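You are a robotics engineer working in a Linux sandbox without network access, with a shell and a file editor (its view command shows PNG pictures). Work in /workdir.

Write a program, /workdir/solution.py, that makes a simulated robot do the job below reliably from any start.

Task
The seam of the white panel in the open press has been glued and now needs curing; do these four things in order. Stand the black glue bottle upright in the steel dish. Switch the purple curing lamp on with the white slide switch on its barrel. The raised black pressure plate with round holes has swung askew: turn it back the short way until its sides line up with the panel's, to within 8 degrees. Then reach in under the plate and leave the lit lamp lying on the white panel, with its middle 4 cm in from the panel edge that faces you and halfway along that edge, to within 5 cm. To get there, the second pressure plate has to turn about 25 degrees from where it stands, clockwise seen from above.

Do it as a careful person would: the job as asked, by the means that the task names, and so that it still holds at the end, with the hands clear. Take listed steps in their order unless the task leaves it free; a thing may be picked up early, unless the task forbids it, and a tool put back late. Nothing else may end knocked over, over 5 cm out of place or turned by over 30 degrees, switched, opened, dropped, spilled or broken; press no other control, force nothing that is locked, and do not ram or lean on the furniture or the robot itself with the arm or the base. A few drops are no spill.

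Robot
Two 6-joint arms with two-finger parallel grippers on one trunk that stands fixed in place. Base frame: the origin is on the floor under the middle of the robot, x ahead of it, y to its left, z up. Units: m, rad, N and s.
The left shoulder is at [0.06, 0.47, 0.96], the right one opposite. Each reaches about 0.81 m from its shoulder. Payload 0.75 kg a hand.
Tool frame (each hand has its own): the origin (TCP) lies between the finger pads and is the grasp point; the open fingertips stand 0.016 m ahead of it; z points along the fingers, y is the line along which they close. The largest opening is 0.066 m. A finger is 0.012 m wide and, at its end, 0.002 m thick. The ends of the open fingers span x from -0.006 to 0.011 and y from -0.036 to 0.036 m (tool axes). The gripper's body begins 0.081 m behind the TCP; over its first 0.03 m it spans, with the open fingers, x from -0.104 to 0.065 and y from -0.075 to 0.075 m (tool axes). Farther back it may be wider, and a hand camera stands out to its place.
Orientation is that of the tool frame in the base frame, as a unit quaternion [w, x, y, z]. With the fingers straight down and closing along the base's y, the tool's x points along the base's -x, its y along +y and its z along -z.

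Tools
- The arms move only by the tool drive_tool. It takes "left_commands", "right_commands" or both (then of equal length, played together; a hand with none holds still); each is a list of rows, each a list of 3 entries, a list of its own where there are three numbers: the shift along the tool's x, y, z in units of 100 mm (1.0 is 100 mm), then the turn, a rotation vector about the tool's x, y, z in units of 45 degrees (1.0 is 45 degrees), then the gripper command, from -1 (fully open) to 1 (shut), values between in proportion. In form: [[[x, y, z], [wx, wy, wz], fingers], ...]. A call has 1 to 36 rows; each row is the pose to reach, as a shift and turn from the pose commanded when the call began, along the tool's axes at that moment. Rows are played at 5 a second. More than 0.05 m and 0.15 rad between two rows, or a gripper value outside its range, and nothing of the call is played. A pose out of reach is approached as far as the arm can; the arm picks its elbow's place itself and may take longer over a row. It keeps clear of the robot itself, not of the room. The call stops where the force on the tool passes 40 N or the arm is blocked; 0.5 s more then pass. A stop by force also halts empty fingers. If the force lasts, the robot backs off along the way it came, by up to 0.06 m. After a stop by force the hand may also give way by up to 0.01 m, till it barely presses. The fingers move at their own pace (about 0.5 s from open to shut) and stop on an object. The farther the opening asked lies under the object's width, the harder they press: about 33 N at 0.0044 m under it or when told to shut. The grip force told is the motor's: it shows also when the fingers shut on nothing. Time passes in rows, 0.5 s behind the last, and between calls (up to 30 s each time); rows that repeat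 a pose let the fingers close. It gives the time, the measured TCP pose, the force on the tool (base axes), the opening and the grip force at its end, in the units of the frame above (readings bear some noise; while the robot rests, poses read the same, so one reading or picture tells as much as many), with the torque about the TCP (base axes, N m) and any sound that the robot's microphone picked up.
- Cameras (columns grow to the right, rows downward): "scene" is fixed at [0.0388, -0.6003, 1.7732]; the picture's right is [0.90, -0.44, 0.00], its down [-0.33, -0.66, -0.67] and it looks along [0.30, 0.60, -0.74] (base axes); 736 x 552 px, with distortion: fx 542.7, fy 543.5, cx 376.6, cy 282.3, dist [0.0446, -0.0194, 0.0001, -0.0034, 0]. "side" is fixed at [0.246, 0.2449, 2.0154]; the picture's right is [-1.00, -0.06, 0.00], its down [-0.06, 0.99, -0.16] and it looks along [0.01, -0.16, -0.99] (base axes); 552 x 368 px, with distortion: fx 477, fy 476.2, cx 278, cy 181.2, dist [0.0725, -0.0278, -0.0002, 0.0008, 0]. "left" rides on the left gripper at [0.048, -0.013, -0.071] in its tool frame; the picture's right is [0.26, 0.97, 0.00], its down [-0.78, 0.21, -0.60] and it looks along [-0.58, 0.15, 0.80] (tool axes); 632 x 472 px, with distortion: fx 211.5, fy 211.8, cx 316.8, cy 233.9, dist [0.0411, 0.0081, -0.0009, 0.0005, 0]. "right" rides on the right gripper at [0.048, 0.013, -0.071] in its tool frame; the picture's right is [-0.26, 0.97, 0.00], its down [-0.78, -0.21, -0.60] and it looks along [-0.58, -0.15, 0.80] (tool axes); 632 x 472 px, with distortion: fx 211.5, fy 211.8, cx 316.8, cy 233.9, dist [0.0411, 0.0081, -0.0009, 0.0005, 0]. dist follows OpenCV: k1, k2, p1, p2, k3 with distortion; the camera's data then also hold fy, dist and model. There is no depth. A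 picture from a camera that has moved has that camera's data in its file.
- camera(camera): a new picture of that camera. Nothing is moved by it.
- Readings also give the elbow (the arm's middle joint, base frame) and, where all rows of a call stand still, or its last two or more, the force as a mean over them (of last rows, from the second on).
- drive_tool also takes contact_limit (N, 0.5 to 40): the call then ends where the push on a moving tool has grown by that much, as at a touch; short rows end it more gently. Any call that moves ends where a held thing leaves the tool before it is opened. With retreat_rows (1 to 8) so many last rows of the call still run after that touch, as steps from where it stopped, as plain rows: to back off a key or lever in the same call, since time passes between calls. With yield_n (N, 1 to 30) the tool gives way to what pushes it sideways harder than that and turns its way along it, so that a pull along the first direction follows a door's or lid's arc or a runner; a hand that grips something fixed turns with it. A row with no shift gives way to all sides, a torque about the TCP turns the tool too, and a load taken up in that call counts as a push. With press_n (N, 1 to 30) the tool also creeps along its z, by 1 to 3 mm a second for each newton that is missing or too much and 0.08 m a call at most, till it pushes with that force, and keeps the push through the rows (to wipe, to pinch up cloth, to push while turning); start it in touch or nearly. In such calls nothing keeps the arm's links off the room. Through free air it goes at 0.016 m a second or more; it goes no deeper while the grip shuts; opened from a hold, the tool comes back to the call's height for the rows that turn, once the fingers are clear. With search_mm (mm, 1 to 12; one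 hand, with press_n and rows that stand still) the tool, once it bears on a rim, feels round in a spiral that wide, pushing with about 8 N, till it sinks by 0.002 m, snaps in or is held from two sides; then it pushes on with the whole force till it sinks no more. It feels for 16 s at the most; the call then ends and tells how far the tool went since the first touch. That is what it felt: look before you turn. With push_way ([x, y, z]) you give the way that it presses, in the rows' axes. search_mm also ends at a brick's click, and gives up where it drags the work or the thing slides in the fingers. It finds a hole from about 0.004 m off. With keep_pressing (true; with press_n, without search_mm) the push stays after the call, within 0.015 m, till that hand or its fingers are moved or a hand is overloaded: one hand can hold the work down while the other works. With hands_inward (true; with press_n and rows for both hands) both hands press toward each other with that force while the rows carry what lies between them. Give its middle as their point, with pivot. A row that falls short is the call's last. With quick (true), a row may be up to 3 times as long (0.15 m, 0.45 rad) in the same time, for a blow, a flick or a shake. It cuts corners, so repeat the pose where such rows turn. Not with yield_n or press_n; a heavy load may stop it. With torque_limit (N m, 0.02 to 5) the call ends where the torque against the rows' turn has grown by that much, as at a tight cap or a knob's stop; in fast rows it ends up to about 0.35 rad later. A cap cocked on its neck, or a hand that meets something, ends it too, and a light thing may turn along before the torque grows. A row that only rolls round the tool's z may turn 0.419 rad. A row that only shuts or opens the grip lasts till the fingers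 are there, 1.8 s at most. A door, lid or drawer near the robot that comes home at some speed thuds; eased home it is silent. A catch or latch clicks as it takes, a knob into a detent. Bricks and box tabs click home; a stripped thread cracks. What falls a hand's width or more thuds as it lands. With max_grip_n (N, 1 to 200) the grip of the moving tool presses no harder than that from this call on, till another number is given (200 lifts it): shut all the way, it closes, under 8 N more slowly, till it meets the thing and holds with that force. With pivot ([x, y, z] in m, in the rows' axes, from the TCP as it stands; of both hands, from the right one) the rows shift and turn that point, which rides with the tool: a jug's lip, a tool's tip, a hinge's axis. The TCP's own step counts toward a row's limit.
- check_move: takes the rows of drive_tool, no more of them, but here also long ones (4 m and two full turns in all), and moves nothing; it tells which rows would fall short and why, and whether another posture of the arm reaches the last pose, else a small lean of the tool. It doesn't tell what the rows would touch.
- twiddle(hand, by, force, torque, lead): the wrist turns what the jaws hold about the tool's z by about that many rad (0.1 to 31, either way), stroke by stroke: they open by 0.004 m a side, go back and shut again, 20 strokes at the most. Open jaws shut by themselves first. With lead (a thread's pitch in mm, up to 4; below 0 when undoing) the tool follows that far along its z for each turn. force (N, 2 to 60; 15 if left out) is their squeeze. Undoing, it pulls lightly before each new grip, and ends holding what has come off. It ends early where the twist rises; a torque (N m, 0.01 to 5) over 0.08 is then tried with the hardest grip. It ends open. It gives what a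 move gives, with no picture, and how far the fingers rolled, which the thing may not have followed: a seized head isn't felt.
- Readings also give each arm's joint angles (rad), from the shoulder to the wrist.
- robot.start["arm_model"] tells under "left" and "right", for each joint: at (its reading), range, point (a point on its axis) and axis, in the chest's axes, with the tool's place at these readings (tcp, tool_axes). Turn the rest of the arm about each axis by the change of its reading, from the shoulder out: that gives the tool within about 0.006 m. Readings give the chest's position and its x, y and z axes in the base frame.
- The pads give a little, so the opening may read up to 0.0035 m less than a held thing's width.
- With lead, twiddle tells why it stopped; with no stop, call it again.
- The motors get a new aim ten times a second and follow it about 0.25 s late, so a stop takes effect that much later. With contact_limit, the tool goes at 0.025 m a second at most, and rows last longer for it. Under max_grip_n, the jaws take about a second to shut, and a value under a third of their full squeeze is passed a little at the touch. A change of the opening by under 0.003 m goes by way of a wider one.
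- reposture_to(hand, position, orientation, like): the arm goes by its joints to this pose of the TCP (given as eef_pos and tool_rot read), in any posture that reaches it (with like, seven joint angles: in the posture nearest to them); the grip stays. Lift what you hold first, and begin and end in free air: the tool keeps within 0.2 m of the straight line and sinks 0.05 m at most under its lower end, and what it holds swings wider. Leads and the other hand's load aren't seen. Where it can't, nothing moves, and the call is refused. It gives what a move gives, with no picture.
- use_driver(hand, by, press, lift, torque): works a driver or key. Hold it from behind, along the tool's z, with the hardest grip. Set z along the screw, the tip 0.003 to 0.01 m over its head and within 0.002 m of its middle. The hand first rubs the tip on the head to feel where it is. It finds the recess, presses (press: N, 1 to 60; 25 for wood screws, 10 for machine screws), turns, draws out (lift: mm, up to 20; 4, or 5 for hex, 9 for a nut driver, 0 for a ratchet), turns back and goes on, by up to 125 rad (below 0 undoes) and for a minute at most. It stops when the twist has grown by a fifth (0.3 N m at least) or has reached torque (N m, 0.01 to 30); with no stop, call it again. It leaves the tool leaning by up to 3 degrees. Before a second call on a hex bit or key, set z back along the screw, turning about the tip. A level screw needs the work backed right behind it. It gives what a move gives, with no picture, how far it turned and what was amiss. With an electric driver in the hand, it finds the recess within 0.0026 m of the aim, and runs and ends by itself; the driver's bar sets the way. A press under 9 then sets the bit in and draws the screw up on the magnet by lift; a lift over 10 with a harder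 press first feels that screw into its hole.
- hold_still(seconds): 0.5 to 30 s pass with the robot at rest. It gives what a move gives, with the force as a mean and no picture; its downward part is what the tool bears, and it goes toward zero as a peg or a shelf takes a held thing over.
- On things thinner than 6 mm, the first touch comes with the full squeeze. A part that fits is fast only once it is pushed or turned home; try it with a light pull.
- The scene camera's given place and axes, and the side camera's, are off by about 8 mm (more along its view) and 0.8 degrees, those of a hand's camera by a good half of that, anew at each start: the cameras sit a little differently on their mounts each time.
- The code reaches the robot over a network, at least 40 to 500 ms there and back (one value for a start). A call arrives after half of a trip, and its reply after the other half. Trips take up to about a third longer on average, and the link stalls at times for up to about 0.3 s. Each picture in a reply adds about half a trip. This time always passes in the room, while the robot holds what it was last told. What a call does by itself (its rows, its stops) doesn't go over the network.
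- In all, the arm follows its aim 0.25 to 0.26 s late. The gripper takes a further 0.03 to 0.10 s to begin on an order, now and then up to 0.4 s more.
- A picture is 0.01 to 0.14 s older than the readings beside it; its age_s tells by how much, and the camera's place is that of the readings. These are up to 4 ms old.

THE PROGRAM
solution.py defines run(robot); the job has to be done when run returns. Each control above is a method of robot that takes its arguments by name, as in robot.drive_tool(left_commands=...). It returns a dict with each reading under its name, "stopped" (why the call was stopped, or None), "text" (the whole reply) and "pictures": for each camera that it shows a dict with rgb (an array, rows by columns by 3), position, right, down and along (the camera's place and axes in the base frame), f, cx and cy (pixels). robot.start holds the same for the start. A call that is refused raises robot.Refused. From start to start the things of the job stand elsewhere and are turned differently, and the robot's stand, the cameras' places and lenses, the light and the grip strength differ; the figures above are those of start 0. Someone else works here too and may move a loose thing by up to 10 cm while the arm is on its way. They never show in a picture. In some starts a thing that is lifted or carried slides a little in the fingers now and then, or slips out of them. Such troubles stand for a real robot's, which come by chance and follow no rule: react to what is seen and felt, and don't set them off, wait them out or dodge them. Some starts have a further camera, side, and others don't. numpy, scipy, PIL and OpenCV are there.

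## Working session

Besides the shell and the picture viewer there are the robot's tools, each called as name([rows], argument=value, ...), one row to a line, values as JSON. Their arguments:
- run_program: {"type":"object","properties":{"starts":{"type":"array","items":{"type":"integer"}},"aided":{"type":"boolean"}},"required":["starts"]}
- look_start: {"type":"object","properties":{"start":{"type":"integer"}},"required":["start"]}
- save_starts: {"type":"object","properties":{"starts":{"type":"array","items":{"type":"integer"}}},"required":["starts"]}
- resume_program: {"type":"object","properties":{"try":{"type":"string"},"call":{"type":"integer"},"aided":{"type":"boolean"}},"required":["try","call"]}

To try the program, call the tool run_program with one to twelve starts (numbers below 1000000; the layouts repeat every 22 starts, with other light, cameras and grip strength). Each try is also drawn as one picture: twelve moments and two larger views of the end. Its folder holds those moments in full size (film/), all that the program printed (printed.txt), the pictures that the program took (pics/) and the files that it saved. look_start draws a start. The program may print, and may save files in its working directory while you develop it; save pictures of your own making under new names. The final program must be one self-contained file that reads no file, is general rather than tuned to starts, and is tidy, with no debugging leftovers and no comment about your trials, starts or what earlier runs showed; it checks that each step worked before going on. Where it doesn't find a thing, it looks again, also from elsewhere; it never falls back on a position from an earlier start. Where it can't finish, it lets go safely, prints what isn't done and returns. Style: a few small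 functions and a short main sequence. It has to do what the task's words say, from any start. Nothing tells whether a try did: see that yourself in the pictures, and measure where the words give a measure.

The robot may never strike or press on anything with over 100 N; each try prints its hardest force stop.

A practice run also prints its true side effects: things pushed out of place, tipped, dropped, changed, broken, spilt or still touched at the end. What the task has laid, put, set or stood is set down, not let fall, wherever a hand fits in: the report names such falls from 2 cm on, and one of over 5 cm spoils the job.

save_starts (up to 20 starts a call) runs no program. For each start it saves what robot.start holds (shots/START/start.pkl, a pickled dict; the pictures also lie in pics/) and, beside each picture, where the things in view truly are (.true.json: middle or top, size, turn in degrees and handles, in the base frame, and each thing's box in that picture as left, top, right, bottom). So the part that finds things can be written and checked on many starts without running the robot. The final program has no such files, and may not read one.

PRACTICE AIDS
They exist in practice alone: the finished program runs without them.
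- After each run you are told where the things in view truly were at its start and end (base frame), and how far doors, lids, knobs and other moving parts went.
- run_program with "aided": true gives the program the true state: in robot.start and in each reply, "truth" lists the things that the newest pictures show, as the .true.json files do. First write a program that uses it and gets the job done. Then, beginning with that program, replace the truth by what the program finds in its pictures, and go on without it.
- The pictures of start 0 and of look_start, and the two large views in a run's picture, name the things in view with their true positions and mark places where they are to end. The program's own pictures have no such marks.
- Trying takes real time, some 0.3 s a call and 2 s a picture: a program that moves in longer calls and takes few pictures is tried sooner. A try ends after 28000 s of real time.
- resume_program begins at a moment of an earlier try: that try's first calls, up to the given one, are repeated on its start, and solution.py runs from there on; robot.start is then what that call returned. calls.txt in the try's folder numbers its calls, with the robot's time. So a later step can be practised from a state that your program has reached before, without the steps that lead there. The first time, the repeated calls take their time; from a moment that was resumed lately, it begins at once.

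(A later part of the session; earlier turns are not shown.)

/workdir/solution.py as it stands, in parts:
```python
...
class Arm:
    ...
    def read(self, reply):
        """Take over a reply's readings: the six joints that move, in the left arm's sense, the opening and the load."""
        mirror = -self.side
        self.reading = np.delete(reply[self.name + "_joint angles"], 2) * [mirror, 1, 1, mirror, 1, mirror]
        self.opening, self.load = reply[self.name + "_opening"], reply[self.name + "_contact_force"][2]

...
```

View /workdir/runs/030_start88/film.png

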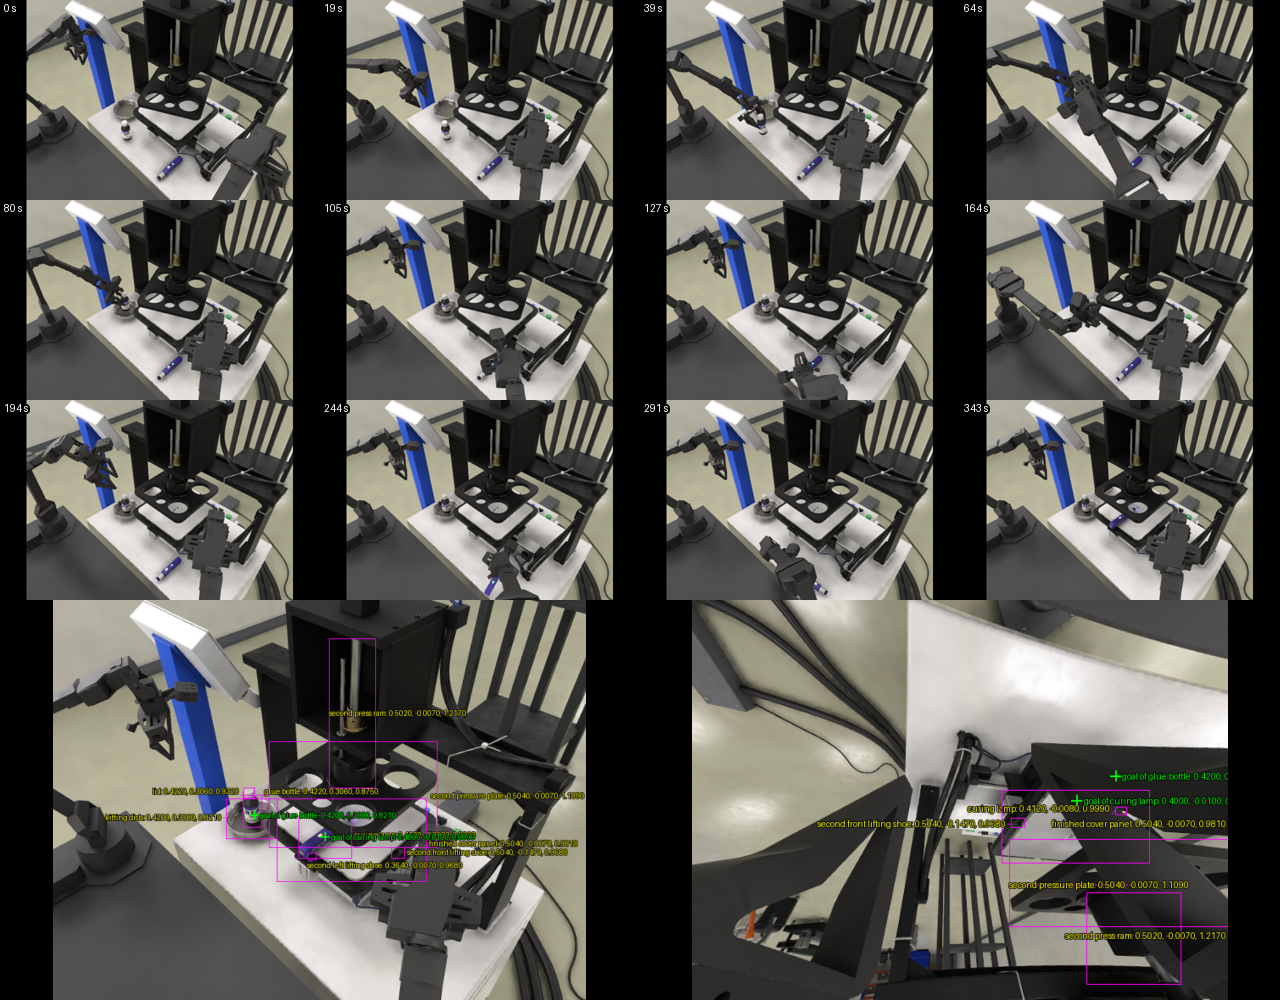

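```bash
cd /workdir/dev && mkdir -p ../dev_v030 && cp p?_*.py ../dev_v030/ && python final.py && python -c "import ast;ast.parse(open('/workdir/solution.py').read())" && grep -nE "debug|open\(|truth|pickle|start [0-9]" /workdir/solution.py; cp /workdir/solution.py /workdir/final_031.py; sed -n 1,440p /workdir/solution.py
```

```text
never used {'run'}
1620 lines, longest 120
"""Put the glue bottle in the dish, light the lamp, square the plate, lay the lamp on the panel.

The workplace is modelled as convex bodies. Their outlines are fitted to the camera pictures to
find the things and the true pose of each hand, and the same bodies keep the moves clear.
"""
import itertools
from contextlib import suppress

import cv2
import numpy as np
from scipy.linalg import block_diag
from scipy.signal import fftconvolve
from scipy.sparse.csgraph import dijkstra
from scipy.spatial import ConvexHull
from scipy.spatial.distance import cdist
from scipy.spatial.transform import Rotation

# ---------------------------------------------------------------- geometry

inv = np.linalg.inv
UP = np.array([0.0, 0.0, 1.0])
BLACK, GREY, WHITE, SHINY, PURPLE, UNKNOWN = 0.0, 0.55, 1.0, -1.0, -2.0, np.nan


def pose(shift=(0, 0, 0), turn=(0, 0, 0)):
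    """A 4x4 pose from a shift and a rotation vector."""
    result = np.eye(4)
    result[:3, :3] = cv2.Rodrigues(np.array(turn, float))[0]
    result[:3, 3] = shift
    return result


def small_pose(six):
    return pose(six[:3], six[3:6])


def pose_vector(frame):
    return np.r_[frame[:3, 3], Rotation.from_matrix(frame[:3, :3]).as_rotvec()]


def flat_pose(x, y, z=0.0, yaw=0.0):
    return pose((x, y, z), (0, 0, yaw))


def yaw_of(frame):
    return np.arctan2(frame[1, 0], frame[0, 0])


def apply(frame, points):
    return points @ np.swapaxes(frame[..., :3, :3], -1, -2) + frame[..., None, :3, 3]


def unit(vectors):
    return vectors / (np.linalg.norm(vectors, axis=-1, keepdims=True) + 1e-12)


def slopes(function, x):
    """The value of a vector function and its numerical Jacobian."""
    value = function(x)
    return value, np.stack([function(x + step) - value for step in 1e-5 * np.eye(len(x))], -1) / 1e-5


def box(xs, ys, zs, radius=0.0):
    """Corners of a box whose upright edges are rounded."""
    angles = np.radians(np.arange(0, 91, 22.5))
    return np.array([(xs[i] + (2 * i - 1) * radius * (np.cos(a) - 1), ys[j] + (2 * j - 1) * radius * (np.sin(a) - 1), z)
                     for i in (0, 1) for j in (0, 1) for a in angles for z in zs])


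def square(half, zs, radius):
    return box((-half, half), (-half, half), zs, radius)


def turned(*rings, sides=20):
    """Corners of a body of revolution about z, from (radius, z) rings."""
    angles = np.arange(sides) * 2 * np.pi / sides
    return np.array([(r * np.cos(a), r * np.sin(a), z) for r, z in rings for a in angles])


def thinned(points, cell):
    return points[np.unique(points // cell, axis=0, return_index=True)[1]]


class Body:
    """A rigid union of convex parts, each given as (corners, shade)."""

    def __init__(self, parts, spacing=0.004):
        self.parts, self.shades = parts, np.array([shade for _, shade in parts])
        self.bounds = [(corners.min(0), corners.max(0)) for corners, _ in parts]
        self.planes, edges = [], []
        for index, (corners, _) in enumerate(parts):
            hull = ConvexHull(corners)
            self.planes.append(np.unique(hull.equations.round(5), axis=0))
            for face, side in np.argwhere(hull.neighbors > np.arange(hull.nsimplex)[:, None]):
                normals = hull.equations[[face, hull.neighbors[face, side]], :3]
                a, b = corners[np.delete(hull.simplices[face], side)]
                count = int(np.ceil(np.linalg.norm(b - a) / spacing))
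                if normals[0] @ normals[1] < 0.9999:
                    edges += [np.r_[a + (b - a) * (k + 0.5) / count, unit(b - a), normals.ravel(), index]
                              for k in range(count)]
        self.points, self.tangents, self.normals_a, self.normals_b, part = np.split(np.array(edges), [3, 6, 9, 12], 1)
        self.part = part[:, 0].astype(int)
        all_corners = np.vstack([corners for corners, _ in parts])
        self.skin = np.vstack([thinned(all_corners, 0.004), thinned(self.points, 0.016)])

    def cast(self, eye, rays):
        """Depth along each ray to the first part hit, and that part's index."""
        depths = []
        for planes in self.planes:
            facing = planes[:, :3] @ rays.T
            reach = -(planes @ np.r_[eye, 1])[:, None] / (facing + 1e-12)
            enter, leave = np.where(facing < 0, reach, 0).max(0), np.where(facing < 0, np.inf, reach).min(0)
            depths.append(np.where(enter < leave, enter, np.inf))
        return np.min(depths, 0), np.argmin(depths, 0)

    def distance(self, points, enough):
        """Distance of each point from the body (a lower bound, capped at `enough`)."""
        result = np.full(len(points), enough)
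        x, y, z = points.T.copy()
        for planes, (low, high) in zip(self.planes, self.bounds):
            low, high = low - enough, high + enough
            near = np.flatnonzero((x > low[0]) & (x < high[0]) & (y > low[1]) & (y < high[1])
                                  & (z > low[2]) & (z < high[2]))
            if len(near):
                result[near] = np.minimum(result[near], (planes[:, :3] @ points[near].T + planes[:, 3:]).max(0))
        return result


# ---------------------------------------------------------------- shapes of the workplace and the robot

TABLE_Z, TABLE_EDGE, PANEL_Z, PANEL_HALF = 0.8, -0.2841, 0.986, 0.1383
DISH_FLOOR, DISH_RIM, CAP_HEIGHT, CAP_WIDTH = 0.014, 0.042, 0.118, 0.026
PLATE_Z, PLATE_HALF, PLATE_TOUCH = 1.1074, 0.1411, 0.1495
SWITCH_OFF, SWITCH_TRAVEL, SWITCH_TOP = 0.008, 0.008, 0.033


def around(corners):
    """A part and its copies a quarter turn apart."""
    return [apply(flat_pose(0, 0, 0, k * np.pi / 2), corners) for k in range(4)]


def lengthwise(corners):
    """A part made about z, laid along the lamp's axis."""
    return apply(pose((0, 0, 0.013), (0, np.pi / 2, 0)), corners)


STAND = Body([(box((-0.24, 0.177), (-0.602, 0.602), (0.772, 0.8364)), BLACK),
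              (box((-0.22, -0.16), (-0.04, 0.04), (0.838, 1.9)), UNKNOWN)]
             + [(turned((0.11, 0.8364), (0.07, 0.9), sides=10) + [0.06, y, 0], UNKNOWN) for y in (-0.47, 0.47)], 0.01)

PRESS = Body(
    [(box((TABLE_EDGE, 0.2937), (-0.4217, 0.4431), (0.795, TABLE_Z)), WHITE),
     (box((-0.275, 0.28), (-0.41, 0.43), (0.0, 0.79)), GREY),
     (square(PANEL_HALF, (0.978, PANEL_Z), 0.0224), WHITE),
     (square(0.1587, (0.9594, 0.9764), 0.029), BLACK),
     (box((-0.085, 0.09), (-0.088, 0.092), (TABLE_Z, 0.816)), WHITE),
     (box((-0.0832, 0.085), (-0.082, 0.0912), (0.818, 0.85)), BLACK),
     (turned((0.095, 0.85), (0.095, 0.9), (0.08, 0.9594)), UNKNOWN),
     (box((-0.1, -0.06), (-0.1, -0.06), (0.81, 0.9)), UNKNOWN),
     (box((-0.045, 0.06), (-0.33, -0.085), (0.81, 0.895)), UNKNOWN),
     (np.r_[box((-0.105, -0.06), (-0.315, -0.255), (0.8, 0.9)),
            box((-0.06, -0.02), (-0.345, -0.29), (0.94, 0.98))], UNKNOWN),
     (np.r_[box((-0.06, -0.02), (-0.345, -0.29), (0.94, 0.98)),
            box((0.08, 0.12), (-0.4, -0.32), (1.0, 1.12))], UNKNOWN),
     (box((0.08, 0.2), (0.365, 0.43), (0.8, 1.2)), UNKNOWN),
     (box((0.08, 0.2), (-0.42, -0.35), (0.8, 1.2)), UNKNOWN),
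     (box((0.065, 0.22), (-0.43, 0.48), (1.19, 1.24)), UNKNOWN),
     (square(0.05, (1.118, 1.245), 0.05), UNKNOWN),
     (box((-0.085, 0.2), (-0.09, 0.115), (1.24, 1.8)), UNKNOWN),
     (box((-0.1, -0.015), (0.505, 0.605), (0.0, 1.3)), UNKNOWN),
     (np.array([(x, y, z) for x, z in ((-0.1, 1.325), (-0.035, 1.36), (0.1, 1.11), (0.0, 1.11))
                for y in (0.405, 0.73)]), UNKNOWN)]
    + [(corners, UNKNOWN) for corners in around(box((-0.158, -0.112), (-0.023, 0.023), (0.895, 0.95)))]
    + [(corners, UNKNOWN) for corners in around(box((-0.161, -0.11), (-0.036, 0.036), (0.946, 0.9594)))], 0.006)

PLATE = Body([(square(PLATE_HALF, (PLATE_Z - 0.01, PLATE_Z + 0.01), 0.0196), BLACK)], 0.006)
SOLID = {PLATE: Body([(square(PLATE_TOUCH, (PLATE_Z - 0.01, PLATE_Z + 0.012), 0.01), UNKNOWN)], 0.02)}

BOTTLE = Body([(turned((0.02, 0), (0.023, 0.003), (0.023, 0.0177), sides=24), BLACK),
               (turned((0.023, 0.0177), (0.023, 0.0705), sides=24), SHINY),
               (turned((0.023, 0.0705), (0.023, 0.0798), (0.02, 0.0874), (0.012, 0.1005), sides=24), BLACK),
               (turned((0.0138, 0.1005), (0.0138, 0.106)), 0.8),
               (turned((0.0138, 0.106), (0.0135, 0.123)), WHITE)], 0.003)

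DISH_WALL = turned((0.063, 0), (0.066, 0), (0.071, DISH_RIM), (0.076, DISH_RIM), sides=10).reshape(4, 10, 3)
DISH = Body([(turned((0.066, 0), (0.066, DISH_FLOOR), sides=10), SHINY)]
            + [(DISH_WALL[:, [k - 1, k]].reshape(8, 3), SHINY) for k in range(10)], 0.02)
FILLED = {DISH: Body([(turned((0.066, 0), (0.076, DISH_RIM), sides=10), UNKNOWN)], 0.02)}

BARREL = np.r_[square(0.0128, (-0.0737, 0.0378), 0.005), square(0.0118, [-0.0761], 0.0043),
               square(0.0096, (-0.0771, 0.0406), 0.0027)]
LAMP = Body([(lengthwise(BARREL), PURPLE),
             (lengthwise(turned((0.0105, 0.0406), (0.0105, 0.0674))), 0.8),
             (lengthwise(turned((0.0102, 0.0674), (0.0078, 0.078))), BLACK),
             (box((-0.0253, -0.0145), (-0.0035, 0.0035), (0.0258, 0.0261)), WHITE),
             (box((-0.0774, -0.0771), (-0.0065, 0.0065), (0.0083, 0.0173)), WHITE)], 0.002)
SWITCH = Body([(box((-0.0062, 0.0062), (-0.0044, 0.0044), (0.026, SWITCH_TOP)), WHITE)], 0.002)

FINGERTIP = np.r_[box((-0.0017, 0.0079), (0, 0.003), [0.016]),
                  [(0.014, 0.0159, -0.014), (0.014, 0.003, -0.014), (-0.0124, 0.003, -0.014), (-0.008, 0.012, -0.014)]]
FINGER_ROOT = np.r_[box((-0.0124, 0.014), (0.001, 0.016), (-0.015, -0.014)),
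                    box((-0.022, 0.026), (0.002, 0.036), (-0.05, -0.045)),
                    box((-0.025, 0.02), (0.002, 0.04), (-0.081, -0.08))]
FINGER = Body([(FINGERTIP, BLACK), (FINGER_ROOT, UNKNOWN)], 0.002)
OTHER_FINGER = Body([(corners * [1, -1, 1], shade) for corners, shade in FINGER.parts], 0.002)

PALM = Body([(box((-0.034, 0.034), (-0.075, 0.075), (-0.106, -0.081), 0.015), UNKNOWN),
             (box((-0.028, 0.028), (-0.03, 0.03), (-0.22, -0.106)), UNKNOWN),
             (box((-0.104, -0.028), (-0.023, 0.023), (-0.135, -0.088)), UNKNOWN)], 0.014)
LENS = Body([(box((0.03, 0.065), (-0.028, 0.028), (-0.095, -0.063)), UNKNOWN)], 0.014)
FOREARM = Body([(box((-0.04, 0.32), (-0.03, 0.03), (-0.03, 0.03)), UNKNOWN)], 0.02)
UPPER_ARM = Body([(np.r_[box((-0.03, 0.03), (-0.03, 0.03), (0.0, 0.01)),
                         box((-0.02, 0.09), (-0.045, 0.045), (0.28, 0.33))], UNKNOWN)], 0.03)


# ---------------------------------------------------------------- vision


class View:
    """An undistorted picture with its camera's pose.

    `layers` stacks its brightness on an image that is dark where the picture is purple.
    """

    def __init__(self, picture):
        fx, fy = picture["f"], picture.get("fy", picture["f"])
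        lens = np.array([[fx, 0, picture["cx"]], [0, fy, picture["cy"]], [0, 0, 1]])
        distortion = np.array(picture.get("dist", np.zeros(5)), float)
        self.size = picture["rgb"].shape[1::-1]
        self.lens = cv2.getOptimalNewCameraMatrix(lens, distortion, self.size, 0)[0]
        rgb = cv2.undistort(np.ascontiguousarray(picture["rgb"]), lens, distortion, None, self.lens).astype(np.float32)
        self.rgb = rgb / np.percentile(rgb.reshape(-1, 3), 96, axis=0).astype(np.float32)
        self.grey = cv2.GaussianBlur(np.sqrt(self.rgb.mean(2)), (0, 0), 0.7)
        red, green, blue = cv2.split(cv2.GaussianBlur(self.rgb, (0, 0), 1))
        self.purple = ((blue > 1.35 * green + 0.02) & (red > 0.85 * green)).astype(np.float32)
        self.layers = np.vstack([self.grey, 1.5 * np.minimum(green - blue, 0.03)])
        self.pose = np.eye(4)
        self.pose[:3] = np.c_[picture["right"], picture["down"], picture["along"], picture["position"]]
        self.gradients = {}

    def pixels(self, points):
        """Pixels of points given in the camera's frame."""
        return (points @ self.lens[:2].T) / np.maximum(points[..., 2:], 1e-3)

    def rays(self, pixels):
        return np.c_[pixels, np.ones(len(pixels))] @ inv(self.lens).T

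    def shows(self, pixels, border=3):
        return ((pixels > border) & (pixels < np.subtract(self.size, border + 1))).all(-1)

    def gradient(self, blur):
        """Gradient of the layers at a scale, its length saturating at 1."""
        if blur not in self.gradients:
            smooth = cv2.GaussianBlur(self.layers, (0, 0), blur)
            raw = np.dstack([cv2.Sobel(smooth, -1, 1, 0), cv2.Sobel(smooth, -1, 0, 1)]) * blur * 0.3
            self.gradients[blur] = raw / np.sqrt((raw ** 2).sum(2, keepdims=True) + 0.01)
        return self.gradients[blur]


def sample(image, pixels):
    """Image values at a two-dimensional array of pixels."""
    return cv2.remap(image, pixels.astype(np.float32), None, cv2.INTER_LINEAR)


def first_hits(scene, rays):
    """Depth, shade and identity of what camera rays meet in a list of (body, pose in the camera's frame)."""
    depth, shade, label = np.full(len(rays), np.inf), np.full(len(rays), GREY), np.full(len(rays), -1)
    for index, (body, frame) in enumerate(scene):
        reach, part = body.cast(inv(frame)[:3, 3], rays @ frame[:3, :3])
        nearer = reach < depth
        depth[nearer], shade[nearer] = reach[nearer], body.shades[part[nearer]]
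        label[nearer] = 100 * index + part[nearer]
    return depth, shade, label


def outline(view, scene, used):
    """Visible silhouette points of the first `used` bodies: body index, point, picture normal, contrast, layer."""
    found = []
    for index, (body, frame) in enumerate(scene[:used]):
        to_eye = inv(frame)[:3, 3] - body.points
        rim = (body.normals_a * to_eye).sum(1) * (body.normals_b * to_eye).sum(1) < 0
        points = apply(frame, body.points)
        pixels = view.pixels(points)
        keep = np.flatnonzero(rim & view.shows(pixels) & (points[:, 2] > 0.01) & ~np.isnan(body.shades[body.part]))
        keep = keep[np.unique(np.c_[pixels[keep] // 4, body.part[keep]], axis=0, return_index=True)[1]]
        along, out = (view.pixels(points[keep] + 1e-4 * way[keep] @ frame[:3, :3].T) - pixels[keep]
                      for way in (body.tangents, body.normals_a + body.normals_b))
        normals = unit(along[:, ::-1] * [1, -1])
        normals *= np.sign((normals * out).sum(1))[:, None]
        found.append((np.full(len(keep), index), body.points[keep], normals, pixels[keep], points[keep, 2],
                      100 * index + body.part[keep]))
    owner, points, normals, pixels, depth, label = map(np.concatenate, zip(*found))
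    _, inner, seen = first_hits(scene, view.rays(pixels - 0.3 * normals))
    behind, outer, _ = first_hits(scene, view.rays(pixels + 2 * normals))
    tinted = (inner == PURPLE) != (outer == PURPLE)
    shiny = ((inner == SHINY) | (outer == SHINY)) & ~tinted
    distinct = tinted | ~np.isnan(outer) & (shiny | (abs(outer - inner) > 0.3))
    contrast = np.where(shiny, 0, np.sign(np.nan_to_num(outer) - inner))
    keep = (seen == label) & (behind > depth - 0.02) & distinct
    return owner[keep], points[keep], normals[keep], contrast[keep], tinted[keep]


class Match:
    """The outline that a parametrised scene shows in one view; `layout(x)` lists (body, pose in the camera's frame)."""

    def __init__(self, view, layout, used, x):
        self.view = view
        owner, points, self.normals, self.contrast, self.tinted = outline(view, layout(x), used)

        def placed(values):
            frames = np.array([frame for _, frame in layout(values)[:used]])[owner]
            return np.einsum("nij,nj->ni", frames[:, :3, :3], points) + frames[:, :3, 3]

        self.pixels, self.motion = slopes(lambda values: view.pixels(placed(values)), x)
        self.tolerance = 1 + np.where(self.tinted, 0.001, 0.0005) * view.lens[0, 0] / placed(x)[:, 2]
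        self.pixels[:, 1] += self.tinted * view.size[1]
        self.across = np.einsum("ni,nij->nj", self.normals, self.motion)

    def scores(self, steps, blur):
        """How well the outline lies on the picture's edges after each of many parameter steps."""
        some = slice(None, None, 1 + len(self.pixels) // 200)
        moved = self.pixels[some] + (steps @ self.motion[some].reshape(-1, steps.shape[1]).T).reshape(len(steps), -1, 2)
        rise = np.einsum("kni,ni->kn", sample(self.view.gradient(blur), moved), self.normals[some].astype(np.float32))
        return (np.where(self.contrast[some] == 0, rise, np.maximum(rise * self.contrast[some], 0)) ** 2).sum(1)

    def edges(self, step, reach):
        """Offset of the best edge along each normal within `reach` pixels, and its strength from 0 to 1."""
        offsets = np.arange(-reach - 1, reach + 1.1, 0.5)
        line = (self.pixels + self.motion @ step)[:, None] + offsets[:, None] * self.normals[:, None]
        sideways = self.normals[:, None, ::-1] * [1.5, -1.5]
        profile = sum(sample(self.view.layers, line + k * sideways) for k in (-1, 0, 1)) / 3
        rise, offsets = profile[:, 4:] - profile[:, :-4], offsets[2:-2]
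        rise = np.where(self.contrast[:, None] == 0, abs(rise), rise * self.contrast[:, None])
        peaks = (rise[:, 1:-1] >= np.maximum(rise[:, :-2], rise[:, 2:])) * rise[:, 1:-1]
        best = np.argmax(peaks * np.exp(-0.5 * (offsets[1:-1] / reach) ** 2), 1)
        before, peak, after = (rise[np.arange(len(best)), best + k] for k in (0, 1, 2))
        between = np.clip(0.5 * (before - after) / np.minimum(before - 2 * peak + after, -1e-6), -1, 1)
        return offsets[best + 1] + 0.5 * between, np.clip((peaks[np.arange(len(best)), best] - 0.015) / 0.04, 0, 1)


def rough_fit(match, spread, effort=60):
    """Random search for the parameter step that lays the outline on the picture; gives step and score."""
    if len(match.pixels) < 8:
        return np.zeros(len(spread)), 0.0
    random, root = np.random.default_rng(0), np.linalg.cholesky(spread)
    tries = random.normal(size=(100 * effort, len(spread))) * 1.2
    for blur, scatter in ((4, 0.3), (2.5, 0.15), (1.5, 0.07), (1.5, 0)):
        scores = match.scores(tries @ root.T, blur) - 0.5 * (tries ** 2).sum(1)
        best = tries[np.argsort(-scores)[:effort]]
        tries = np.vstack([best, np.repeat(best, 30, 0) + random.normal(size=(30 * effort, len(spread))) * scatter])
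    return root @ best[0], scores.max()


def fine_fit(view, layout, used, x, prior, spread, reaches=(6, 4, 3)):
    """Robust least-squares fit of a scene's parameters to the edges in a view.

    Gives the parameters, their covariance, and the number and share of outline points found on an edge.
    A point on a shiny part, whose edge need not show, counts half when it is missed.
    """
    for reach in reaches:
        match, step = Match(view, layout, used, x), np.zeros(len(x))
        if not len(match.pixels):
            return x, spread, 0, 0.0
        scatter = np.maximum(reach / 3, match.tinted * match.tolerance)
        for _ in range(3):
            offsets, strength = match.edges(step, reach)
            weighted = match.across.T * strength / (1 + (offsets / scatter) ** 2) ** 2 / (0.6 * reach) ** 2
            information = weighted @ match.across + inv(spread)
            step += np.linalg.solve(information, weighted @ offsets + inv(spread) @ (prior - x - step))
        x = x + step
    found = strength * (abs(offsets) < match.tolerance)
    return x, inv(information), found.sum(), found.sum() / np.where(match.contrast, 1, 0.5 + found / 2).sum()


def search_fit(view, layout, used, prior, spread, effort=60):
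    """A rough search, a narrower one and the fine fit."""
    x = prior
    for scale in (1, 1 / 9):
        x = x + rough_fit(Match(view, layout, used, x), spread * scale, effort)[0]
    return fine_fit(view, layout, used, x, prior, spread, (6, 4, 3, 3))


# ---------------------------------------------------------------- kinematics

SHOULDER, UPPER, FORE, HAND = np.array([0.06, 0.47, 0.96]), np.array([0.05955, 0.0, 0.3]), 0.3, 0.2
TOOL_AXES = pose(turn=(0, np.pi / 2, 0))
LOWEST, HIGHEST = np.array([-2.6, -1.8, 0.55, -3.03, 0.1, -3.03]), np.array([2.6, 1.2, 2.95, 3.03, 2.17, 3.03])
HOME = np.array([-0.5, -0.45, 1.7, 0.0, 1.75, 0.0])


def spin(axis, angles):
    """Poses that turn about a coordinate axis."""
    i, j = (axis + 1) % 3, (axis + 2) % 3
    result = np.tile(np.eye(4), np.shape(angles) + (1, 1))
    result[..., i, i] = result[..., j, j] = np.cos(angles)
    result[..., j, i], result[..., i, j] = np.sin(angles), -np.sin(angles)
    return result


def aim(point, yaw, pitch, roll=0.0):
    """Tool poses from the fingers' heading, their dip below the horizontal and their roll."""
    result = spin(2, yaw) @ spin(1, pitch) @ spin(0, roll) @ TOOL_AXES
    result = result + np.zeros(np.shape(point)[:-1] + (4, 4))
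    result[..., :3, 3] = point
    return result


def links(joints):
    """Poses of upper arm, forearm and tool in the shoulder's frame."""
    waist, shoulder, elbow, twist, wrist, roll = np.moveaxis(joints, -1, 0)
    upper = spin(2, waist) @ spin(1, shoulder)
    fore = upper @ pose(UPPER) @ spin(1, elbow - np.pi / 2)
    hand = fore @ pose((FORE, 0, 0)) @ spin(0, twist) @ spin(1, wrist) @ spin(0, roll)
    return upper, fore, hand @ pose((HAND, 0, 0)) @ TOOL_AXES


def solve(tool):
    """Joints for tool poses in the shoulder's frame; NaN where out of reach."""
    x, y, z = np.moveaxis(tool[..., :3, 3] - HAND * tool[..., :3, 2], -1, 0)
    waist, out, length = np.arctan2(y, x), np.hypot(x, y), np.linalg.norm(UPPER)
    span = np.hypot(out, z)
    cosine = (length ** 2 + span ** 2 - FORE ** 2) / (2 * length * span)
    lean = np.arctan2(out, z) - np.arccos(np.where(cosine < 1, cosine, np.nan))
    dip = np.arctan2(length * np.cos(lean) - z, out - length * np.sin(lean))
    shoulder = lean - np.arctan2(UPPER[0], UPPER[2])
    rest = spin(1, -dip) @ spin(2, -waist) @ tool @ TOOL_AXES.T
    return np.stack([waist, shoulder, dip - shoulder + np.pi / 2, np.arctan2(rest[..., 1, 0], -rest[..., 2, 0]),
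                     np.arccos(rest[..., 0, 0].clip(-1, 1)), np.arctan2(rest[..., 0, 1], rest[..., 0, 2])], -1)


def hand_parts(opening):
    """The bodies of a hand with their poses in the tool's frame, the two fingers first."""
    return [(FINGER, pose((0, opening / 2, 0))), (OTHER_FINGER, pose((0, -opening / 2, 0))),
            (PALM, np.eye(4)), (LENS, np.eye(4))]


# ---------------------------------------------------------------- the arms

OPEN, AMPLE, WIDTHS = 0.066, 0.03, {BOTTLE: 0.045, LAMP: 0.024}
RANDOM, JOINT_SCALE = np.random.default_rng(0), np.array([0.25, 0.3, 0.25, 0.4, 0.3, 0.4])
```

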